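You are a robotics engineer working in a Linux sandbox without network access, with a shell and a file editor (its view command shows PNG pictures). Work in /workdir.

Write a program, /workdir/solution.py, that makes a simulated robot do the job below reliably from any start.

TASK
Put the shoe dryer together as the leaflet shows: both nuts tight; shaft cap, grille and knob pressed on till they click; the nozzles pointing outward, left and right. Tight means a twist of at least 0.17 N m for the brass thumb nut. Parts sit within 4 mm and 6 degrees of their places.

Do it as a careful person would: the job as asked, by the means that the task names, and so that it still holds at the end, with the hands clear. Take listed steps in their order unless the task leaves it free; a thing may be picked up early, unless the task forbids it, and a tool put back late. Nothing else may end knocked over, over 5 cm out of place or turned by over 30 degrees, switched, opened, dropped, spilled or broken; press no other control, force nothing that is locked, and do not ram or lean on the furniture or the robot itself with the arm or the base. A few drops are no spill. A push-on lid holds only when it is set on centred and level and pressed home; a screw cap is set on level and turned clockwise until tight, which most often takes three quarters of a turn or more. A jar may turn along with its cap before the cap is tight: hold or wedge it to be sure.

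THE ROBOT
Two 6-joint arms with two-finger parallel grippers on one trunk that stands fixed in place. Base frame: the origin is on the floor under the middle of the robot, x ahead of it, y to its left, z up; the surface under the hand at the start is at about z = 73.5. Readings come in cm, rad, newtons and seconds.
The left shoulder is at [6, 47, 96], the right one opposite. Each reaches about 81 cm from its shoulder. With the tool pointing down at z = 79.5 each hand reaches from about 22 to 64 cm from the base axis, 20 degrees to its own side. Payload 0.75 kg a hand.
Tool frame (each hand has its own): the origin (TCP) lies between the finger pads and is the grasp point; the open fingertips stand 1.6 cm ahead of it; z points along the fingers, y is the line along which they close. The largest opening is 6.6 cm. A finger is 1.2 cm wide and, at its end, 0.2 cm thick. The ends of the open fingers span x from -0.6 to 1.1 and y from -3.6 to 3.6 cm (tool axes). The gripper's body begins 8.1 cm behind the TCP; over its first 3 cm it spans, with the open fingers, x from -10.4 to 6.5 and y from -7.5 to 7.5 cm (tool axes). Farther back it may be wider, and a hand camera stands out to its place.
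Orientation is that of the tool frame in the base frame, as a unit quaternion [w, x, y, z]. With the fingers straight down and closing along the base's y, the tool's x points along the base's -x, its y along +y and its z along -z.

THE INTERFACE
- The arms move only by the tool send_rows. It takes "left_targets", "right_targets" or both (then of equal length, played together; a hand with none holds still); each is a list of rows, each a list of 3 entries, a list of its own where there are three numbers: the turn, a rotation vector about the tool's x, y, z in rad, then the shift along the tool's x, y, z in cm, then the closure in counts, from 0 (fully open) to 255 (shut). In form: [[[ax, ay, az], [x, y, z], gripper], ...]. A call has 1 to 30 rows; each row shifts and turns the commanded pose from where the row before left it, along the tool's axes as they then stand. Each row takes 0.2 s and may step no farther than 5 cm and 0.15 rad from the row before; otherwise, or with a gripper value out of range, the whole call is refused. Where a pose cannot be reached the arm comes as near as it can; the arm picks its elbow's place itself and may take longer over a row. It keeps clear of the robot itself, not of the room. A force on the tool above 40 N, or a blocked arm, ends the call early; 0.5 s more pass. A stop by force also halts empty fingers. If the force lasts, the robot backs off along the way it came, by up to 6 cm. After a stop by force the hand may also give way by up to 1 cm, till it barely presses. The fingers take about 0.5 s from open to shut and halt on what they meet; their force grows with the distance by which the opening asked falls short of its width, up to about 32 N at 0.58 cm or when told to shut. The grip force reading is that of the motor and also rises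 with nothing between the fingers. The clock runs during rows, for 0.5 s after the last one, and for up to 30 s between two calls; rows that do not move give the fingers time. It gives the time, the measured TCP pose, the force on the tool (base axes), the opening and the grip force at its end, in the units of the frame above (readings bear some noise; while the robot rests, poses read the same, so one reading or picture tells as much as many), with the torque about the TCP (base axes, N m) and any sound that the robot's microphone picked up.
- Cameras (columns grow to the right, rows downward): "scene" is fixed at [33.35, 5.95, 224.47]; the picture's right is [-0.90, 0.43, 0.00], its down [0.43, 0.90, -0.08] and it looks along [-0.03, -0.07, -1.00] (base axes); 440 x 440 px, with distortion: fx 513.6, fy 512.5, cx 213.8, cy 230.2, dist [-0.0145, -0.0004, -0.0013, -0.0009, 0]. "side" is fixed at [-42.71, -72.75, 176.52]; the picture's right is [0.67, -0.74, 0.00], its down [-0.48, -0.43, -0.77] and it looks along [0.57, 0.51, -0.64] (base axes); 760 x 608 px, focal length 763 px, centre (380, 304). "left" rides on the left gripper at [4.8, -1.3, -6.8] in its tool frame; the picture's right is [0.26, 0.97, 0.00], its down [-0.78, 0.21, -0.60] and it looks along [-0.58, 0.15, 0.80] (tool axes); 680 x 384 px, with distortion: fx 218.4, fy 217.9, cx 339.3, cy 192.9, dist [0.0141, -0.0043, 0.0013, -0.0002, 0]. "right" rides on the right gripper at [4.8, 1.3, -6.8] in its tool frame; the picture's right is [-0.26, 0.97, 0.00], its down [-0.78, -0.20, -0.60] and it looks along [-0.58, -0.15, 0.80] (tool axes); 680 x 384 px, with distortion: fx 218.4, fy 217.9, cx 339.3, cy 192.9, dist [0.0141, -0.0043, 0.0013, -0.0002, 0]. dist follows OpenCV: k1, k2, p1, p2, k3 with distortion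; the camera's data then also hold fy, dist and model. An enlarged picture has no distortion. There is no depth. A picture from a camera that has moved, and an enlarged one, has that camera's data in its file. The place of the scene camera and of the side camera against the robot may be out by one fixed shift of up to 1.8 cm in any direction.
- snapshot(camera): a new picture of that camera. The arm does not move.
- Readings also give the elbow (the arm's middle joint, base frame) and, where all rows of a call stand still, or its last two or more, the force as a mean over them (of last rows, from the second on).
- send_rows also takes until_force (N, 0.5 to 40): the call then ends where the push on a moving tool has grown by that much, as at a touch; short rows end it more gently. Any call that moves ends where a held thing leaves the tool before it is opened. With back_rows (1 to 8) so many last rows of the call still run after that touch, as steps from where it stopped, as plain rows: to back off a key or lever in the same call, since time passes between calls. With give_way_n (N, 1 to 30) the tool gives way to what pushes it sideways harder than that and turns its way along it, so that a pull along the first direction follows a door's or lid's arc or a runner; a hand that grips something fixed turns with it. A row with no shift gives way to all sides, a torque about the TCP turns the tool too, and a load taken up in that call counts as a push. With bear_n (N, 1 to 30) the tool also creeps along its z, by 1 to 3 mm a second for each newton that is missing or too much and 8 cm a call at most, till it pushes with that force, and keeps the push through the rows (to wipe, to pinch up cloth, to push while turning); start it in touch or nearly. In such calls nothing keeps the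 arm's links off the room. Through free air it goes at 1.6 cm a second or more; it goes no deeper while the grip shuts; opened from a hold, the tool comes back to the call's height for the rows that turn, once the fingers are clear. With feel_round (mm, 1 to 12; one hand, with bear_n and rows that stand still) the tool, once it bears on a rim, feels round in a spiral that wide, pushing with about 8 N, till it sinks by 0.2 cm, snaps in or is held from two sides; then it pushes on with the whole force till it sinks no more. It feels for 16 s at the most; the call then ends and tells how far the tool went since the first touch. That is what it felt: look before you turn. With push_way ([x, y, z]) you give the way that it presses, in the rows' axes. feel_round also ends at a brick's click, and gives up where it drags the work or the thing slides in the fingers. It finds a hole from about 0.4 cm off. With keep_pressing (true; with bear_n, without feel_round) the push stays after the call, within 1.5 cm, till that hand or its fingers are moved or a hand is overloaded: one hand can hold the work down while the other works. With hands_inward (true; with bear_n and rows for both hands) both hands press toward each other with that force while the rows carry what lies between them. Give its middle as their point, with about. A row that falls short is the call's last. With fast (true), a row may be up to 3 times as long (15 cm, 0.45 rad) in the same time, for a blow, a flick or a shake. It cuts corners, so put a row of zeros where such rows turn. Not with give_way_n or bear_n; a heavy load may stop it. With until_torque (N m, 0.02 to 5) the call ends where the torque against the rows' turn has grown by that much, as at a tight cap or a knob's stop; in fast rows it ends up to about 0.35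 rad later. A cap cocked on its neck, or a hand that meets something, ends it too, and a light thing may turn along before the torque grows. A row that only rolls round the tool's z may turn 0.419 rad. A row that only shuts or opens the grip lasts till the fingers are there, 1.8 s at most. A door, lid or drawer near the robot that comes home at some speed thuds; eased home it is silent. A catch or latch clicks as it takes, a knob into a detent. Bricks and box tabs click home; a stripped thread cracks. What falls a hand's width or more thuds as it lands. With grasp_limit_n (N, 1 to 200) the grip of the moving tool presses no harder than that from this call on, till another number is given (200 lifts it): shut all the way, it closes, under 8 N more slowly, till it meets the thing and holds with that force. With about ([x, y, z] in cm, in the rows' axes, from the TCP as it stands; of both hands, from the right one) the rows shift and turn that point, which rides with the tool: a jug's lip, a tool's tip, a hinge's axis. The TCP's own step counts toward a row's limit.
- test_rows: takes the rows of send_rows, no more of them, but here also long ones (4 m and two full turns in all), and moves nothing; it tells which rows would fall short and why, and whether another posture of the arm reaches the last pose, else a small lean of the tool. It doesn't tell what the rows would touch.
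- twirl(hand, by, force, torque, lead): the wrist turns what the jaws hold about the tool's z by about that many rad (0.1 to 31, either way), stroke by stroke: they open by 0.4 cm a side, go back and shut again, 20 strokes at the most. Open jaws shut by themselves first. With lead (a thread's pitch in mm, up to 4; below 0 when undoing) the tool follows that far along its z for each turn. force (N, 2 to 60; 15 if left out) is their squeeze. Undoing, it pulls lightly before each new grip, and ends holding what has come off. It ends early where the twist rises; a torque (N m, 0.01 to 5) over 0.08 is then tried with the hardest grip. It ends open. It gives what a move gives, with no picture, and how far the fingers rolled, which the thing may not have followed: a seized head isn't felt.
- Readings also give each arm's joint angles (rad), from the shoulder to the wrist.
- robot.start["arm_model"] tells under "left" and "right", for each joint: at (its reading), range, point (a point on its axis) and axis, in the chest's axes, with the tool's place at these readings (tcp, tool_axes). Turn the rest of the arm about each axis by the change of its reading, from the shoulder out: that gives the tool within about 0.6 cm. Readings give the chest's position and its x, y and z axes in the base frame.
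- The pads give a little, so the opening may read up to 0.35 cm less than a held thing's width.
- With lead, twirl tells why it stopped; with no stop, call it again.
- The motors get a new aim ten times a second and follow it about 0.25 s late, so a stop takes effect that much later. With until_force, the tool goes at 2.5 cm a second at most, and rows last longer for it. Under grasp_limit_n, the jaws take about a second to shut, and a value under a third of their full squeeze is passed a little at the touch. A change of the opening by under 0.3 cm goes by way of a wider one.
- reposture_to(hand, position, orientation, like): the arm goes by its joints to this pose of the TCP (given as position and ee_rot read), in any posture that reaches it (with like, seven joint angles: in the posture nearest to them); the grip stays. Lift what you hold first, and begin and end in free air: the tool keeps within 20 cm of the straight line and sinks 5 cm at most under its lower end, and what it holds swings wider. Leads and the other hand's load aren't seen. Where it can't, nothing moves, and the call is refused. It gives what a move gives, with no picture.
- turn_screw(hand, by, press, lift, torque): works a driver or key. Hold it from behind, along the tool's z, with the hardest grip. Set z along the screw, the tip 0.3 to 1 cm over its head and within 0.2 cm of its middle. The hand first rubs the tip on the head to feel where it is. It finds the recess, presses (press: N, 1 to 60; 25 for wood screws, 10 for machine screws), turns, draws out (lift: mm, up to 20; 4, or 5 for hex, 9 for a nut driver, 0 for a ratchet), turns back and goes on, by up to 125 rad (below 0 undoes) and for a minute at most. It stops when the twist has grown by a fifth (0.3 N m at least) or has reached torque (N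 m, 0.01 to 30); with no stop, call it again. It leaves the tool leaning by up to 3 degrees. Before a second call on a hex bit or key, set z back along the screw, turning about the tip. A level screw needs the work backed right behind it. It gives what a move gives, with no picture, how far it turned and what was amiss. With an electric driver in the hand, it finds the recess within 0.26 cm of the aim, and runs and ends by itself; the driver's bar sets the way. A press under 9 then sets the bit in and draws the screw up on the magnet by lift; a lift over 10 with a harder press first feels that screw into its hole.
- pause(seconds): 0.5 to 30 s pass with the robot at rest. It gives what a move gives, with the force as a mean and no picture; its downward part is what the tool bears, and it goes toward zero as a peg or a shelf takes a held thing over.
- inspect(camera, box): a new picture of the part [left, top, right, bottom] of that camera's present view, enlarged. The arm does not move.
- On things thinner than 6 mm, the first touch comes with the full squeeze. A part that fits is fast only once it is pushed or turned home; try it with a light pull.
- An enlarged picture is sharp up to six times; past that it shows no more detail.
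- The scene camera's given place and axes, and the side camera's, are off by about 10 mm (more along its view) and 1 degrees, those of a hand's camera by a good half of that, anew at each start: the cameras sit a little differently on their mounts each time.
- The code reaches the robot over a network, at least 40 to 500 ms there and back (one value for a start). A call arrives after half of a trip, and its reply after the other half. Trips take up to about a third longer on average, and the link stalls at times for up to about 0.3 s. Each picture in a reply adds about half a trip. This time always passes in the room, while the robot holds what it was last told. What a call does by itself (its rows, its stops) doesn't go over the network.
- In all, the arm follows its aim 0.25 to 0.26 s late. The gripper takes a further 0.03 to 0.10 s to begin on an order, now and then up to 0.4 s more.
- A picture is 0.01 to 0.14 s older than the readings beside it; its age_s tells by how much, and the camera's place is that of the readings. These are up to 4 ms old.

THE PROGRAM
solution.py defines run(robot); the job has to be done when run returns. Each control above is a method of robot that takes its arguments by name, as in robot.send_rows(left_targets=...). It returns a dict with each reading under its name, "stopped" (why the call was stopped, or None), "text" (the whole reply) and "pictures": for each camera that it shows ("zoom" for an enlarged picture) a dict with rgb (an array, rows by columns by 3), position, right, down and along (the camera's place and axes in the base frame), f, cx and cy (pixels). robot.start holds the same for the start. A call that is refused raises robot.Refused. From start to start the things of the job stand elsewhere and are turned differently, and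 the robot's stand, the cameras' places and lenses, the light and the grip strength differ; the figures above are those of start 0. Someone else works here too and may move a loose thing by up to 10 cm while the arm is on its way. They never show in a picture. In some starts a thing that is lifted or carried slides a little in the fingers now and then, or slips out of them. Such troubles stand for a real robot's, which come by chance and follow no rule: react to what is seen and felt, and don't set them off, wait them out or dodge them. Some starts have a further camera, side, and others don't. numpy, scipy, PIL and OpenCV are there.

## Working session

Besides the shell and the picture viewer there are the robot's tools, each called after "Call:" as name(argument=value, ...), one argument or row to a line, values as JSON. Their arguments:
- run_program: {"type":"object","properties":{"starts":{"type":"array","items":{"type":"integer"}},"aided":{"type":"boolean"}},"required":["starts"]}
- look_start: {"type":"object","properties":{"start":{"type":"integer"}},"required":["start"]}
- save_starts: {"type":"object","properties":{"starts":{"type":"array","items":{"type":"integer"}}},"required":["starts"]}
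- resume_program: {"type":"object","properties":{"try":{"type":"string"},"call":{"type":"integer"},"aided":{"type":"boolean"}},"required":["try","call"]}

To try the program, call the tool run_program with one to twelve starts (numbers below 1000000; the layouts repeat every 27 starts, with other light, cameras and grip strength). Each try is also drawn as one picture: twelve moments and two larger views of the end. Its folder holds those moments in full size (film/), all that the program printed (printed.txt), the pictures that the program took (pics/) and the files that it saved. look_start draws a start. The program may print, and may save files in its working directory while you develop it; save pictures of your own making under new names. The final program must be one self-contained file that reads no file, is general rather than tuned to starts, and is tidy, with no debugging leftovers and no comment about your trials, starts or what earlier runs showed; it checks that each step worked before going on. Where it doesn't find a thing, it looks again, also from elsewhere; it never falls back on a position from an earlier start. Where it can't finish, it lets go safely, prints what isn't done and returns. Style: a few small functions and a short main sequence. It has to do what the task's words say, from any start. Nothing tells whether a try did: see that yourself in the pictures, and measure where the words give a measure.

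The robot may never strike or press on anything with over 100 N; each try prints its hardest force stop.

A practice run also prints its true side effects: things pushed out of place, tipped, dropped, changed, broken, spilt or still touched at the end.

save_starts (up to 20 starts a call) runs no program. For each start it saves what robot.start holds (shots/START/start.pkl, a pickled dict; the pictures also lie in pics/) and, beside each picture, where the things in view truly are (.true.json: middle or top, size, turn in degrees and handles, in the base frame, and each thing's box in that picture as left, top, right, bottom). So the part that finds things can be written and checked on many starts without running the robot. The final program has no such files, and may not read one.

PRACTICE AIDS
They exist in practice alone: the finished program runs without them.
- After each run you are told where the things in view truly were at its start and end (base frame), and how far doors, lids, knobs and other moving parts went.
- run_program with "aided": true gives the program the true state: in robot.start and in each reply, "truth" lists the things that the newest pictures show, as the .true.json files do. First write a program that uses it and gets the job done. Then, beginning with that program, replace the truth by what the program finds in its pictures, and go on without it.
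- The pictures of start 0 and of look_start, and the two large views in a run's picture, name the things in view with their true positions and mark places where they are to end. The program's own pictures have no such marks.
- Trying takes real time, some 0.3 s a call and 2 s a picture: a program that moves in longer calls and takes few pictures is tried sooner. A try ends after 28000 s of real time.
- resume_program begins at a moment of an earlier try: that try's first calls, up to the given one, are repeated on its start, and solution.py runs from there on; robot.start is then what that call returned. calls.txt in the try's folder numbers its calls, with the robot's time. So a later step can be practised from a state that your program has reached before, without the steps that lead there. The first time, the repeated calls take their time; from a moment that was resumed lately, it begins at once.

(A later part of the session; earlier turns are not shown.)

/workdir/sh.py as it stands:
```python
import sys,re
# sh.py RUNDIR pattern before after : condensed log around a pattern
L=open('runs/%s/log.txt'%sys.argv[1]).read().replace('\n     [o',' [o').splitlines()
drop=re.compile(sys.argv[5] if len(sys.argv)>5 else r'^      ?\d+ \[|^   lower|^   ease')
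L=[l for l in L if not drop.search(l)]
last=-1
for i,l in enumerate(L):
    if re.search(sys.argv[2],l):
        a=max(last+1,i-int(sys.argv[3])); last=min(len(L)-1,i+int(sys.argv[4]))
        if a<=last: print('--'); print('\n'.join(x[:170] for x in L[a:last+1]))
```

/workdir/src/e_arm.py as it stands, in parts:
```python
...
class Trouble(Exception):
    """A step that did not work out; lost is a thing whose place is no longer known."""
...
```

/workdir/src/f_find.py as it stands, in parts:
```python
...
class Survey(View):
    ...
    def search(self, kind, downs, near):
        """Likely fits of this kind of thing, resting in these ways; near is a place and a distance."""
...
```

Call:
run_program(
  starts=[81,86,99,98,91,83,88,94,95,103,97,106],
  aided=true,
)

```text
start 81: the program ran to its end; ended at 1776 s after 1219 calls; force stops 0; side effects: none; picture: runs/033_start81/film.png
truly, at the start (base frame, cm): dryer housing middle [41.8, -4.6, 77.5], turned -83.0 degrees; yellow fan wheel middle [27.2, -5.1, 74.6], turned -95.0 degrees; blue filter middle [26.5, 39.0, 76.5], turned -4.0 degrees; green charcoal pot middle [34.5, 23.5, 75.6], turned -85.0 degrees; blue filter middle [26.2, 34.6, 76.5], turned -4.0 degrees; green charcoal pot middle [26.1, 21.5, 75.6], turned 157.0 degrees; dryer lid middle [48.9, 26.8, 74.8], turned -86.0 degrees; long air tube middle [60.8, -31.9, 80.6], turned 93.0 degrees; orange nozzle middle [42.1, -23.0, 77.9], turned 180.0 degrees; long air tube middle [54.6, -23.8, 80.6], turned -57.0 degrees; orange nozzle middle [34.3, -25.0, 77.1], turned -85.0 degrees; short air tube middle [26.4, -28.9, 77.6], turned -129.0 degrees; orange nozzle middle [32.4, -44.1, 77.1], turned 130.0 degrees; short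 air tube middle [61.6, -14.4, 77.6], turned 8.0 degrees; orange nozzle middle [59.3, -48.9, 77.1], turned 171.0 degrees; red shaft cap middle [31.1, 18.8, 74.2], turned 100.0 degrees
truly, at the end (base frame, cm): dryer housing middle [35.0, -6.9, 77.5], turned -82.0 degrees; yellow fan wheel middle [34.9, -6.9, 76.6], turned -102.0 degrees; blue filter middle [34.4, -2.8, 76.7], turned -172.0 degrees; green charcoal pot middle [33.7, 2.2, 76.4], turned -167.0 degrees; blue filter middle [35.5, -11.0, 76.7], turned 8.0 degrees; green charcoal pot middle [36.1, -16.0, 76.4], turned 88.0 degrees; dryer lid middle [34.9, -7.0, 81.0], turned -82.0 degrees; long air tube middle [40.3, -16.6, 87.2], turned 15.0 degrees; orange nozzle middle [29.4, 4.0, 89.7], turned 95.0 degrees; long air tube middle [37.5, 3.6, 87.2], turned -11.0 degrees; orange nozzle middle [32.5, -18.9, 89.7], turned -82.0 degrees; short air tube middle [29.5, 2.6, 84.2], turned -134.0 degrees; orange nozzle middle [37.3, 5.0, 95.7], turned 98.0 degrees; short air tube middle [32.3, -17.6, 84.2], turned -73.0 degrees; orange nozzle middle [40.5, -17.9, 95.7], turned -82.0 degrees; red shaft cap middle [35.0, -6.9, 78.5], turned -97.0 degrees

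start 86: the program ran to its end; ended at 2151 s after 1291 calls; force stops 0; side effects: none; picture: runs/033_start86/film.png
truly, at the start (base frame, cm): dryer housing middle [46.2, -1.8, 77.5], turned -86.0 degrees; yellow fan wheel middle [30.8, 4.6, 74.6], turned 13.0 degrees; blue filter middle [30.6, 28.6, 76.5], turned 1.0 degrees; green charcoal pot middle [34.7, 42.9, 75.6], turned 114.0 degrees; blue filter middle [30.6, 24.2, 76.5], turned 1.0 degrees; green charcoal pot middle [38.6, 17.1, 75.6], turned -168.0 degrees; dryer lid middle [50.5, 30.4, 74.8], turned 91.0 degrees; long air tube middle [31.1, -37.7, 80.6], turned 84.0 degrees; orange nozzle middle [57.7, -19.7, 77.9], turned 171.0 degrees; long air tube middle [43.3, -50.9, 80.6], turned -164.0 degrees; orange nozzle middle [42.2, -34.4, 77.1], turned -102.0 degrees; short air tube middle [30.9, -16.1, 77.6], turned 161.0 degrees; orange nozzle middle [43.7, -42.7, 77.1], turned 31.0 degrees; short air tube middle [31.9, -27.0, 77.6], turned 26.0 degrees; orange nozzle middle [54.4, -40.4, 77.9], turned 171.0 degrees; red shaft cap middle [58.7, 5.3, 74.2], turned 151.0 degrees
truly, at the end (base frame, cm): dryer housing middle [37.4, -4.4, 77.5], turned -88.0 degrees; yellow fan wheel middle [37.4, -4.4, 76.6], turned 40.0 degrees; blue filter middle [37.3, -0.2, 76.7], turned -177.0 degrees; green charcoal pot middle [37.7, -13.6, 76.4], turned -34.0 degrees; blue filter middle [37.5, -8.6, 76.7], turned 2.0 degrees; green charcoal pot middle [37.0, 4.8, 76.4], turned -134.0 degrees; dryer lid middle [37.3, -4.5, 81.0], turned -88.0 degrees; long air tube middle [41.0, 5.9, 87.2], turned -124.0 degrees; orange nozzle middle [33.7, -16.2, 89.7], turned -89.0 degrees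; long air tube middle [41.7, -14.6, 87.2], turned 108.0 degrees; orange nozzle middle [33.0, 7.1, 89.7], turned 91.0 degrees; short air tube middle [33.7, -14.8, 84.2], turned 152.0 degrees; orange nozzle middle [41.0, 7.3, 95.7], turned 93.0 degrees; short air tube middle [33.0, 5.6, 84.2], turned -116.0 degrees; orange nozzle middle [41.8, -15.9, 95.7], turned -88.0 degrees; red shaft cap middle [37.4, -4.4, 78.5], turned 75.0 degrees

start 99: the program ran to its end; ended at 978 s after 623 calls; force stops 0; side effects: sd filter0 is still touched; picture: runs/033_start99/film.png
truly, at the start (base frame, cm): dryer housing middle [53.8, 0.9, 77.5], turned 93.0 degrees; yellow fan wheel middle [29.6, 15.0, 74.6], turned 130.0 degrees; blue filter middle [36.4, 37.8, 76.5], turned -27.0 degrees; green charcoal pot middle [37.2, 3.8, 75.6], turned 16.0 degrees; blue filter middle [34.4, 33.8, 76.5], turned -27.0 degrees; green charcoal pot middle [35.9, -11.9, 75.6], turned 84.0 degrees; dryer lid middle [50.4, 31.9, 74.8], turned -82.0 degrees; long air tube middle [43.9, -45.0, 80.6], turned 70.0 degrees; orange nozzle middle [47.1, -18.0, 77.9], turned 180.0 degrees; long air tube middle [32.9, -22.6, 80.6], turned -110.0 degrees; orange nozzle middle [42.6, -25.8, 77.1], turned 59.0 degrees; short air tube middle [69.0, -34.7, 77.6], turned -78.0 degrees; orange nozzle middle [48.1, -33.9, 77.9], turned 20.0 degrees; short air tube middle [73.8, -21.8, 77.6], turned -120.0 degrees; orange nozzle middle [54.0, -47.5, 77.1], turned 156.0 degrees; red shaft cap middle [33.6, -2.1, 74.2], turned 144.0 degrees
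truly, at the end (base frame, cm): dryer housing middle [38.3, 2.0, 77.5], turned 97.0 degrees; yellow fan wheel middle [38.3, 2.0, 76.6], turned 17.0 degrees; blue filter middle [24.8, 66.7, 105.7], turned 0.0 degrees; green charcoal pot middle [34.8, 23.8, 75.6], turned 15.0 degrees; blue filter middle [34.4, 33.8, 76.5], turned -26.0 degrees; green charcoal pot middle [33.4, -38.8, 75.6], turned 84.0 degrees; dryer lid middle [50.4, 31.9, 74.8], turned -82.0 degrees; long air tube middle [44.0, -45.0, 80.6], turned 70.0 degrees; orange nozzle middle [47.1, -18.0, 77.9], turned 180.0 degrees; long air tube middle [32.9, -22.6, 80.6], turned -110.0 degrees; orange nozzle middle [42.6, -25.8, 77.1], turned 59.0 degrees; short air tube middle [69.0, -34.7, 77.6], turned -78.0 degrees; orange nozzle middle [48.1, -33.9, 77.9], turned 20.0 degrees; short air tube middle [73.8, -21.8, 77.6], turned -120.0 degrees; orange nozzle middle [54.0, -47.5, 77.1], turned 156.0 degrees; red shaft cap middle [38.3, 2.0, 78.5], turned 24.0 degrees

start 98: the program ran to its end; ended at 2608 s after 1522 calls; force stops 0; side effects: none; picture: runs/033_start98/film.png
truly, at the start (base frame, cm): dryer housing middle [44.0, 6.5, 77.5], turned -90.0 degrees; yellow fan wheel middle [25.9, 25.1, 74.6], turned -13.0 degrees; blue filter middle [29.4, 45.2, 76.5], turned -3.0 degrees; green charcoal pot middle [27.8, 33.5, 75.6], turned -158.0 degrees; blue filter middle [29.2, 40.8, 76.5], turned -3.0 degrees; green charcoal pot middle [23.0, 11.9, 75.6], turned -157.0 degrees; dryer lid middle [46.1, 39.6, 74.8], turned -101.0 degrees; long air tube middle [65.0, -13.2, 80.6], turned -33.0 degrees; orange nozzle middle [45.8, -15.0, 77.9], turned 85.0 degrees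; long air tube middle [69.1, -34.2, 80.6], turned 107.0 degrees; orange nozzle middle [28.6, -10.0, 77.1], turned 28.0 degrees; short air tube middle [60.9, -28.8, 77.6], turned 7.0 degrees; orange nozzle middle [30.0, -19.2, 77.1], turned -170.0 degrees; short air tube middle [30.1, 3.5, 77.6], turned -114.0 degrees; orange nozzle middle [40.9, -38.6, 77.1], turned -14.0 degrees; red shaft cap middle [31.5, 21.2, 74.2], turned -156.0 degrees
truly, at the end (base frame, cm): dryer housing middle [32.8, 2.2, 77.5], turned -93.0 degrees; yellow fan wheel middle [32.8, 2.1, 76.6], turned -48.0 degrees; blue filter middle [33.1, 6.4, 76.7], turned 177.0 degrees; green charcoal pot middle [33.2, 11.3, 76.4], turned 178.0 degrees; blue filter middle [32.7, -2.1, 76.7], turned -3.0 degrees; green charcoal pot middle [32.5, -7.1, 76.4], turned 98.0 degrees; dryer lid middle [32.8, 2.1, 81.0], turned -93.0 degrees; long air tube middle [36.2, -8.3, 87.2], turned -127.0 degrees; orange nozzle middle [29.4, 14.0, 89.7], turned 87.0 degrees; long air tube middle [37.3, 12.1, 87.2], turned -31.0 degrees; orange nozzle middle [36.2, -9.6, 95.7], turned -92.0 degrees; short air tube middle [28.2, -7.8, 84.2], turned -25.0 degrees; orange nozzle middle [37.4, 13.5, 95.7], turned 86.0 degrees; short air tube middle [29.3, 12.5, 84.2], turned -133.0 degrees; orange nozzle middle [28.1, -9.2, 89.7], turned -93.0 degrees; red shaft cap middle [32.8, 2.2, 78.5], turned 117.0 degrees

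start 91: the program ran to its end; ended at 2252 s after 1237 calls; force stops 0; side effects: none; picture: runs/033_start91/film.png
truly, at the start (base frame, cm): dryer housing middle [48.9, 2.6, 77.5], turned -87.0 degrees; yellow fan wheel middle [30.4, 14.5, 74.6], turned -157.0 degrees; blue filter middle [33.3, 40.2, 76.5], turned -6.0 degrees; green charcoal pot middle [33.9, -6.8, 75.6], turned -158.0 degrees; blue filter middle [32.9, 35.8, 76.5], turned -6.0 degrees; green charcoal pot middle [29.2, 5.9, 75.6], turned 163.0 degrees; dryer lid middle [49.8, 36.5, 74.8], turned -86.0 degrees; long air tube middle [60.8, -19.3, 80.6], turned 125.0 degrees; orange nozzle middle [40.1, -19.2, 77.1], turned 95.0 degrees; long air tube middle [61.3, -0.1, 80.6], turned 122.0 degrees; orange nozzle middle [53.2, -21.6, 77.1], turned 105.0 degrees; short air tube middle [40.6, -42.7, 77.6], turned 3.0 degrees; orange nozzle middle [63.0, -29.3, 77.1], turned 110.0 degrees; short air tube middle [72.7, -16.0, 77.6], turned -167.0 degrees; orange nozzle middle [60.8, -38.3, 77.1], turned -92.0 degrees; red shaft cap middle [29.5, -14.1, 74.2], turned 6.0 degrees
truly, at the end (base frame, cm): dryer housing middle [39.8, 4.2, 77.5], turned -88.0 degrees; yellow fan wheel middle [39.8, 4.2, 76.6], turned 138.0 degrees; blue filter middle [39.9, 0.0, 76.7], turned -178.0 degrees; green charcoal pot middle [40.2, -5.0, 76.4], turned 115.0 degrees; blue filter middle [39.6, 8.4, 76.7], turned 3.0 degrees; green charcoal pot middle [39.4, 13.4, 76.4], turned -150.0 degrees; dryer lid middle [39.8, 4.2, 81.0], turned -88.0 degrees; long air tube middle [43.5, 14.5, 87.2], turned 86.0 degrees; orange nozzle middle [43.5, 15.8, 95.7], turned 92.0 degrees; long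 air tube middle [44.2, -5.9, 87.2], turned 157.0 degrees; orange nozzle middle [35.5, 15.7, 89.7], turned 93.0 degrees; short air tube middle [35.5, 14.3, 84.2], turned -60.0 degrees; orange nozzle middle [36.3, -7.6, 89.7], turned -87.0 degrees; short air tube middle [36.2, -6.2, 84.2], turned 148.0 degrees; orange nozzle middle [44.3, -7.3, 95.7], turned -89.0 degrees; red shaft cap middle [39.8, 4.2, 78.5], turned -15.0 degrees

start 83: the program ran to its end; ended at 4376 s after 3150 calls; force stops 0; side effects: none; picture: runs/033_start83/film.png
truly, at the start (base frame, cm): dryer housing middle [44.0, 6.5, 77.5], turned -90.0 degrees; yellow fan wheel middle [58.0, 1.8, 74.6], turned -73.0 degrees; blue filter middle [34.5, 37.1, 76.5], turned -31.0 degrees; green charcoal pot middle [29.4, -0.1, 75.6], turned -158.0 degrees; blue filter middle [32.2, 33.3, 76.5], turned -31.0 degrees; green charcoal pot middle [23.1, 18.3, 75.6], turned 163.0 degrees; dryer lid middle [55.6, 38.6, 74.8], turned -89.0 degrees; long air tube middle [30.3, -24.8, 80.6], turned 1.0 degrees; orange nozzle middle [46.5, -11.9, 77.9], turned -145.0 degrees; long air tube middle [66.8, -11.3, 80.6], turned 71.0 degrees; orange nozzle middle [53.2, -16.5, 77.1], turned -80.0 degrees; short air tube middle [60.6, -19.4, 77.6], turned -16.0 degrees; orange nozzle middle [53.5, -25.7, 77.1], turned -64.0 degrees; short air tube middle [35.9, -16.1, 77.6], turned 123.0 degrees; orange nozzle middle [49.9, -42.3, 77.1], turned -108.0 degrees; red shaft cap middle [32.9, 24.0, 74.2], turned -63.0 degrees
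truly, at the end (base frame, cm): dryer housing middle [36.9, 5.9, 77.5], turned -85.0 degrees; yellow fan wheel middle [36.8, 6.0, 76.6], turned 171.0 degrees; blue filter middle [36.4, 10.2, 76.7], turned -175.0 degrees; green charcoal pot middle [37.7, -3.2, 76.4], turned 34.0 degrees; blue filter middle [37.3, 1.8, 76.7], turned -175.0 degrees; green charcoal pot middle [35.9, 15.1, 76.4], turned 82.0 degrees; dryer lid middle [36.8, 5.8, 81.0], turned -85.0 degrees; long air tube middle [39.9, 16.3, 87.2], turned 115.0 degrees; orange nozzle middle [33.9, -6.0, 89.7], turned -85.0 degrees; long air tube middle [41.7, -3.9, 87.2], turned 36.0 degrees; orange nozzle middle [41.9, -5.4, 95.7], turned -86.0 degrees; short air tube middle [33.8, -4.7, 84.2], turned -40.0 degrees; orange nozzle middle [31.7, 17.0, 89.7], turned 96.0 degrees; short air tube middle [31.9, 15.6, 84.2], turned -166.0 degrees; orange nozzle middle [39.8, 17.8, 95.7], turned 96.0 degrees; red shaft cap middle [36.9, 5.9, 78.5], turned 112.0 degrees

start 88: the program ran to its end; ended at 1793 s after 1248 calls; force stops 0; side effects: none; picture: runs/033_start88/film.png
truly, at the start (base frame, cm): dryer housing middle [42.5, 1.0, 77.5], turned -79.0 degrees; yellow fan wheel middle [35.4, 23.2, 74.6], turned 174.0 degrees; blue filter middle [33.7, 43.5, 76.5], turned 11.0 degrees; green charcoal pot middle [34.0, 31.6, 75.6], turned -108.0 degrees; blue filter middle [34.6, 39.2, 76.5], turned 11.0 degrees; green charcoal pot middle [27.4, 26.6, 75.6], turned -81.0 degrees; dryer lid middle [49.8, 36.3, 74.8], turned 93.0 degrees; long air tube middle [36.4, -23.9, 80.6], turned -15.0 degrees; orange nozzle middle [59.2, -16.3, 77.1], turned 59.0 degrees; long air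 tube middle [27.4, -26.9, 80.6], turned -169.0 degrees; orange nozzle middle [69.9, -16.5, 77.1], turned 154.0 degrees; short air tube middle [68.6, -24.7, 77.6], turned -23.0 degrees; orange nozzle middle [44.5, -35.1, 77.9], turned -13.0 degrees; short air tube middle [58.5, 0.4, 77.6], turned 128.0 degrees; orange nozzle middle [63.6, -37.2, 77.1], turned 146.0 degrees; red shaft cap middle [49.0, -21.2, 74.2], turned 5.0 degrees
truly, at the end (base frame, cm): dryer housing middle [34.3, 1.5, 77.5], turned -81.0 degrees; yellow fan wheel middle [34.3, 1.5, 76.6], turned -96.0 degrees; blue filter middle [34.9, -2.7, 76.7], turned 9.0 degrees; green charcoal pot middle [32.8, 10.6, 76.4], turned 94.0 degrees; blue filter middle [33.6, 5.6, 76.7], turned 9.0 degrees; green charcoal pot middle [35.8, -7.6, 76.4], turned 18.0 degrees; dryer lid middle [34.3, 1.5, 81.0], turned -81.0 degrees; long air tube middle [36.7, 12.1, 87.2], turned 119.0 degrees; orange nozzle middle [28.5, 12.4, 89.7], turned 98.0 degrees; long air tube middle [39.9, -7.9, 87.2], turned 110.0 degrees; orange nozzle middle [32.2, -10.5, 89.7], turned -81.0 degrees; short air tube middle [28.8, 11.0, 84.2], turned -26.0 degrees; orange nozzle middle [36.5, 13.6, 95.7], turned 99.0 degrees; short air tube middle [32.0, -9.2, 84.2], turned 137.0 degrees; orange nozzle middle [40.1, -9.3, 95.7], turned -82.0 degrees; red shaft cap middle [34.3, 1.5, 78.5], turned -165.0 degrees

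start 94: the program ran to its end; ended at 1946 s after 1360 calls; force stops 0; side effects: none; picture: runs/033_start94/film.png
truly, at the start (base frame, cm): dryer housing middle [44.0, 6.5, 77.5], turned -90.0 degrees; yellow fan wheel middle [30.0, 15.7, 74.6], turned 117.0 degrees; blue filter middle [31.7, 45.5, 76.5], turned 1.0 degrees; green charcoal pot middle [26.6, 28.8, 75.6], turned 112.0 degrees; blue filter middle [31.8, 41.1, 76.5], turned 1.0 degrees; green charcoal pot middle [25.2, 55.3, 75.6], turned -169.0 degrees; dryer lid middle [47.1, 39.7, 74.8], turned -99.0 degrees; long air tube middle [49.5, -38.2, 80.6], turned -166.0 degrees; orange nozzle middle [57.4, -16.0, 75.0], turned 49.0 degrees; long air tube middle [52.1, -43.6, 80.6], turned 2.0 degrees; orange nozzle middle [29.6, -13.4, 77.1], turned -18.0 degrees; short air tube middle [54.6, 2.1, 77.6], turned 174.0 degrees; orange nozzle middle [31.4, -33.7, 77.1], turned 123.0 degrees; short air tube middle [24.8, -31.8, 77.6], turned 52.0 degrees; orange nozzle middle [35.5, -35.3, 75.8], turned -79.0 degrees; red shaft cap middle [54.5, -10.5, 74.2], turned 80.0 degrees
truly, at the end (base frame, cm): dryer housing middle [34.3, 6.7, 77.5], turned -86.0 degrees; yellow fan wheel middle [34.4, 6.7, 76.6], turned -32.0 degrees; blue filter middle [34.6, 2.6, 76.7], turned -175.0 degrees; green charcoal pot middle [35.0, -2.5, 76.4], turned 27.0 degrees; blue filter middle [33.9, 10.9, 76.7], turned 5.0 degrees; green charcoal pot middle [33.5, 15.9, 76.4], turned 65.0 degrees; dryer lid middle [34.3, 6.6, 81.0], turned -85.0 degrees; long air tube middle [37.5, 17.1, 87.2], turned -34.0 degrees; orange nozzle middle [37.4, 18.6, 95.7], turned 96.0 degrees; long air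 tube middle [39.1, -3.3, 87.2], turned 56.0 degrees; orange nozzle middle [29.4, 17.9, 89.7], turned 95.0 degrees; short air tube middle [29.5, 16.5, 84.2], turned -169.0 degrees; orange nozzle middle [31.3, -5.3, 89.7], turned -84.0 degrees; short air tube middle [31.1, -3.9, 84.2], turned -137.0 degrees; orange nozzle middle [39.2, -4.7, 95.7], turned -85.0 degrees; red shaft cap middle [34.3, 6.7, 78.4], turned 104.0 degrees

start 95: the program ran to its end; ended at 3445 s after 2480 calls; force stops 0; side effects: none; picture: runs/033_start95/film.png
truly, at the start (base frame, cm): dryer housing middle [48.0, -9.9, 77.5], turned -89.0 degrees; yellow fan wheel middle [32.7, -5.5, 74.6], turned 93.0 degrees; blue filter middle [41.9, 26.4, 76.5], turned -18.0 degrees; green charcoal pot middle [31.9, 8.3, 75.6], turned 66.0 degrees; blue filter middle [40.5, 22.2, 76.5], turned -18.0 degrees; green charcoal pot middle [60.9, -10.0, 75.6], turned -149.0 degrees; dryer lid middle [54.7, 20.1, 74.8], turned -89.0 degrees; long air tube middle [72.8, -44.0, 80.6], turned 14.0 degrees; orange nozzle middle [40.6, -33.8, 77.1], turned 5.0 degrees; long air tube middle [66.2, -26.5, 80.6], turned 54.0 degrees; orange nozzle middle [65.5, -39.6, 75.4], turned -22.0 degrees; short air tube middle [58.8, -31.3, 77.6], turned 178.0 degrees; orange nozzle middle [42.8, -45.3, 77.1], turned -154.0 degrees; short air tube middle [29.2, -33.7, 77.6], turned -13.0 degrees; orange nozzle middle [33.6, -41.4, 77.1], turned 108.0 degrees; red shaft cap middle [32.3, 24.3, 74.2], turned -130.0 degrees
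truly, at the end (base frame, cm): dryer housing middle [34.2, -12.8, 77.5], turned -97.0 degrees; yellow fan wheel middle [34.3, -12.8, 76.6], turned 68.0 degrees; blue filter middle [34.8, -8.6, 76.7], turned -7.0 degrees; green charcoal pot middle [35.5, -3.6, 76.4], turned 51.0 degrees; blue filter middle [33.6, -16.9, 76.7], turned 173.0 degrees; green charcoal pot middle [33.0, -21.9, 76.4], turned -102.0 degrees; dryer lid middle [34.3, -12.7, 81.0], turned -97.0 degrees; long air tube middle [36.9, -23.4, 87.2], turned -78.0 degrees; orange nozzle middle [28.9, -23.6, 89.7], turned -98.0 degrees; long air tube middle [39.6, -3.1, 87.2], turned 3.0 degrees; orange nozzle middle [36.7, -24.8, 95.7], turned -97.0 degrees; short air tube middle [29.1, -22.3, 84.2], turned 158.0 degrees; orange nozzle middle [31.9, -0.7, 89.7], turned 82.0 degrees; short air tube middle [31.7, -2.1, 84.2], turned -112.0 degrees; orange nozzle middle [39.8, -1.7, 95.7], turned 82.0 degrees; red shaft cap middle [34.2, -12.8, 78.5], turned 125.0 degrees

start 103: the program ran to its end; ended at 591 s after 196 calls; force stops 0; side effects: none; picture: runs/033_start103/film.png
truly, at the start (base frame, cm): dryer housing middle [46.2, -8.3, 77.5], turned 179.0 degrees; yellow fan wheel middle [26.4, -0.1, 74.6], turned -58.0 degrees; blue filter middle [34.1, 29.5, 76.5], turned 0.0 degrees; green charcoal pot middle [31.5, 14.9, 75.6], turned 148.0 degrees; blue filter middle [34.0, 25.1, 76.5], turned 0.0 degrees; green charcoal pot middle [35.5, 7.2, 75.6], turned -153.0 degrees; dryer lid middle [50.8, 18.3, 74.8], turned -89.0 degrees; long air tube middle [52.2, -62.0, 80.6], turned 128.0 degrees; orange nozzle middle [36.8, -30.4, 77.1], turned 37.0 degrees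; long air tube middle [54.5, -28.3, 80.6], turned 66.0 degrees; orange nozzle middle [50.5, -37.4, 77.1], turned 12.0 degrees; short air tube middle [53.2, -44.3, 77.6], turned -106.0 degrees; orange nozzle middle [33.1, -45.8, 77.1], turned -171.0 degrees; short air tube middle [33.9, -23.2, 77.6], turned -11.0 degrees; orange nozzle middle [31.8, -54.8, 77.1], turned -40.0 degrees; red shaft cap middle [25.3, 8.4, 74.2], turned 59.0 degrees
truly, at the end (base frame, cm): dryer housing middle [41.3, -8.6, 77.5], turned 179.0 degrees; yellow fan wheel middle [60.3, -52.6, 74.6], turned 45.0 degrees; blue filter middle [34.1, 29.5, 76.5], turned 0.0 degrees; green charcoal pot middle [31.5, 14.9, 75.6], turned 148.0 degrees; blue filter middle [34.0, 25.1, 76.5], turned 0.0 degrees; green charcoal pot middle [35.5, 7.2, 75.6], turned -153.0 degrees; dryer lid middle [50.8, 18.3, 74.8], turned -89.0 degrees; long air tube middle [52.2, -62.0, 80.6], turned 128.0 degrees; orange nozzle middle [36.8, -30.4, 77.1], turned 37.0 degrees; long air tube middle [54.5, -28.3, 80.6], turned 66.0 degrees; orange nozzle middle [50.5, -37.4, 77.1], turned 12.0 degrees; short air tube middle [53.2, -44.3, 77.6], turned -106.0 degrees; orange nozzle middle [33.1, -45.8, 77.1], turned -171.0 degrees; short air tube middle [33.9, -23.2, 77.6], turned -11.0 degrees; orange nozzle middle [31.8, -54.8, 77.1], turned -40.0 degrees; red shaft cap middle [25.3, 8.4, 74.2], turned 59.0 degrees

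start 97: the program ran to its end; ended at 2081 s after 1476 calls; force stops 0; side effects: none; picture: runs/033_start97/film.png
truly, at the start (base frame, cm): dryer housing middle [54.9, 12.3, 77.5], turned -84.0 degrees; yellow fan wheel middle [40.3, 12.8, 74.6], turned 70.0 degrees; blue filter middle [38.4, 47.5, 76.5], turned 16.0 degrees; green charcoal pot middle [42.3, 58.0, 75.6], turned -175.0 degrees; blue filter middle [39.6, 43.2, 76.5], turned 16.0 degrees; green charcoal pot middle [35.8, -2.4, 75.6], turned -20.0 degrees; dryer lid middle [55.0, 45.6, 74.8], turned 84.0 degrees; long air tube middle [72.3, -7.6, 80.6], turned -132.0 degrees; orange nozzle middle [38.7, -13.4, 77.1], turned -1.0 degrees; long air tube middle [49.6, -34.8, 80.6], turned -151.0 degrees; orange nozzle middle [64.6, -23.4, 75.0], turned -64.0 degrees; short air tube middle [42.4, 0.3, 77.6], turned 11.0 degrees; orange nozzle middle [40.3, -22.5, 77.1], turned -124.0 degrees; short air tube middle [62.2, -12.4, 77.6], turned 16.0 degrees; orange nozzle middle [33.2, -25.0, 77.1], turned -89.0 degrees; red shaft cap middle [43.4, 25.2, 74.2], turned 22.0 degrees
truly, at the end (base frame, cm): dryer housing middle [36.9, 10.1, 77.5], turned -83.0 degrees; yellow fan wheel middle [37.0, 10.0, 76.6], turned 112.0 degrees; blue filter middle [37.4, 5.9, 76.7], turned 7.0 degrees; green charcoal pot middle [38.0, 0.9, 76.4], turned 103.0 degrees; blue filter middle [36.4, 14.3, 76.7], turned 7.0 degrees; green charcoal pot middle [35.7, 19.2, 76.4], turned -126.0 degrees; dryer lid middle [37.0, 10.0, 81.0], turned -83.0 degrees; long air tube middle [42.1, 0.3, 87.2], turned -168.0 degrees; orange nozzle middle [31.7, 21.1, 89.7], turned 96.0 degrees; long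 air tube middle [39.7, 20.7, 87.2], turned 178.0 degrees; orange nozzle middle [39.7, 22.1, 95.7], turned 95.0 degrees; short air tube middle [31.8, 19.7, 84.2], turned -144.0 degrees; orange nozzle middle [42.3, -1.0, 95.7], turned -83.0 degrees; short air tube middle [34.2, -0.6, 84.2], turned -51.0 degrees; orange nozzle middle [34.3, -1.9, 89.7], turned -83.0 degrees; red shaft cap middle [36.9, 10.1, 78.5], turned -30.0 degrees

start 106: the program ran to its end; ended at 2814 s after 2220 calls; force stops 0; side effects: none; picture: runs/033_start106/film.png
truly, at the start (base frame, cm): dryer housing middle [58.9, -9.1, 77.5], turned -87.0 degrees; yellow fan wheel middle [36.9, 6.4, 74.6], turned -141.0 degrees; blue filter middle [47.0, 33.1, 76.5], turned -13.0 degrees; green charcoal pot middle [46.3, 16.3, 75.6], turned 156.0 degrees; blue filter middle [46.0, 28.8, 76.5], turned -13.0 degrees; green charcoal pot middle [38.2, -20.7, 75.6], turned 34.0 degrees; dryer lid middle [60.3, 25.9, 74.8], turned -91.0 degrees; long air tube middle [68.8, -56.6, 80.6], turned -113.0 degrees; orange nozzle middle [40.5, -30.3, 77.1], turned 6.0 degrees; long air tube middle [73.1, -48.2, 80.6], turned -136.0 degrees; orange nozzle middle [68.3, -38.1, 75.0], turned 24.0 degrees; short air tube middle [71.9, -24.4, 77.6], turned 160.0 degrees; orange nozzle middle [44.7, -37.3, 77.1], turned 69.0 degrees; short air tube middle [65.0, -43.9, 77.6], turned 82.0 degrees; orange nozzle middle [41.5, -56.5, 77.1], turned 97.0 degrees; red shaft cap middle [39.9, -6.1, 74.2], turned -147.0 degrees
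truly, at the end (base frame, cm): dryer housing middle [41.1, -8.4, 77.5], turned -85.0 degrees; yellow fan wheel middle [41.1, -8.4, 76.6], turned -71.0 degrees; blue filter middle [40.7, -4.2, 76.7], turned 5.0 degrees; green charcoal pot middle [40.3, 0.8, 76.4], turned 83.0 degrees; blue filter middle [41.4, -12.5, 76.7], turned -175.0 degrees; green charcoal pot middle [41.9, -17.4, 76.4], turned 80.0 degrees; dryer lid middle [41.1, -8.4, 81.0], turned -85.0 degrees; long air tube middle [44.2, 2.1, 87.2], turned -61.0 degrees; orange nozzle middle [46.1, -19.6, 95.7], turned -85.0 degrees; long air tube middle [46.0, -18.2, 87.2], turned 150.0 degrees; orange nozzle middle [38.2, -20.3, 89.7], turned -86.0 degrees; short air tube middle [38.1, -18.9, 84.2], turned 97.0 degrees; orange nozzle middle [44.0, 3.5, 95.7], turned 95.0 degrees; short air tube middle [36.2, 1.4, 84.2], turned 93.0 degrees; orange nozzle middle [36.0, 2.9, 89.7], turned 95.0 degrees; red shaft cap middle [41.1, -8.4, 78.5], turned 138.0 degrees
```

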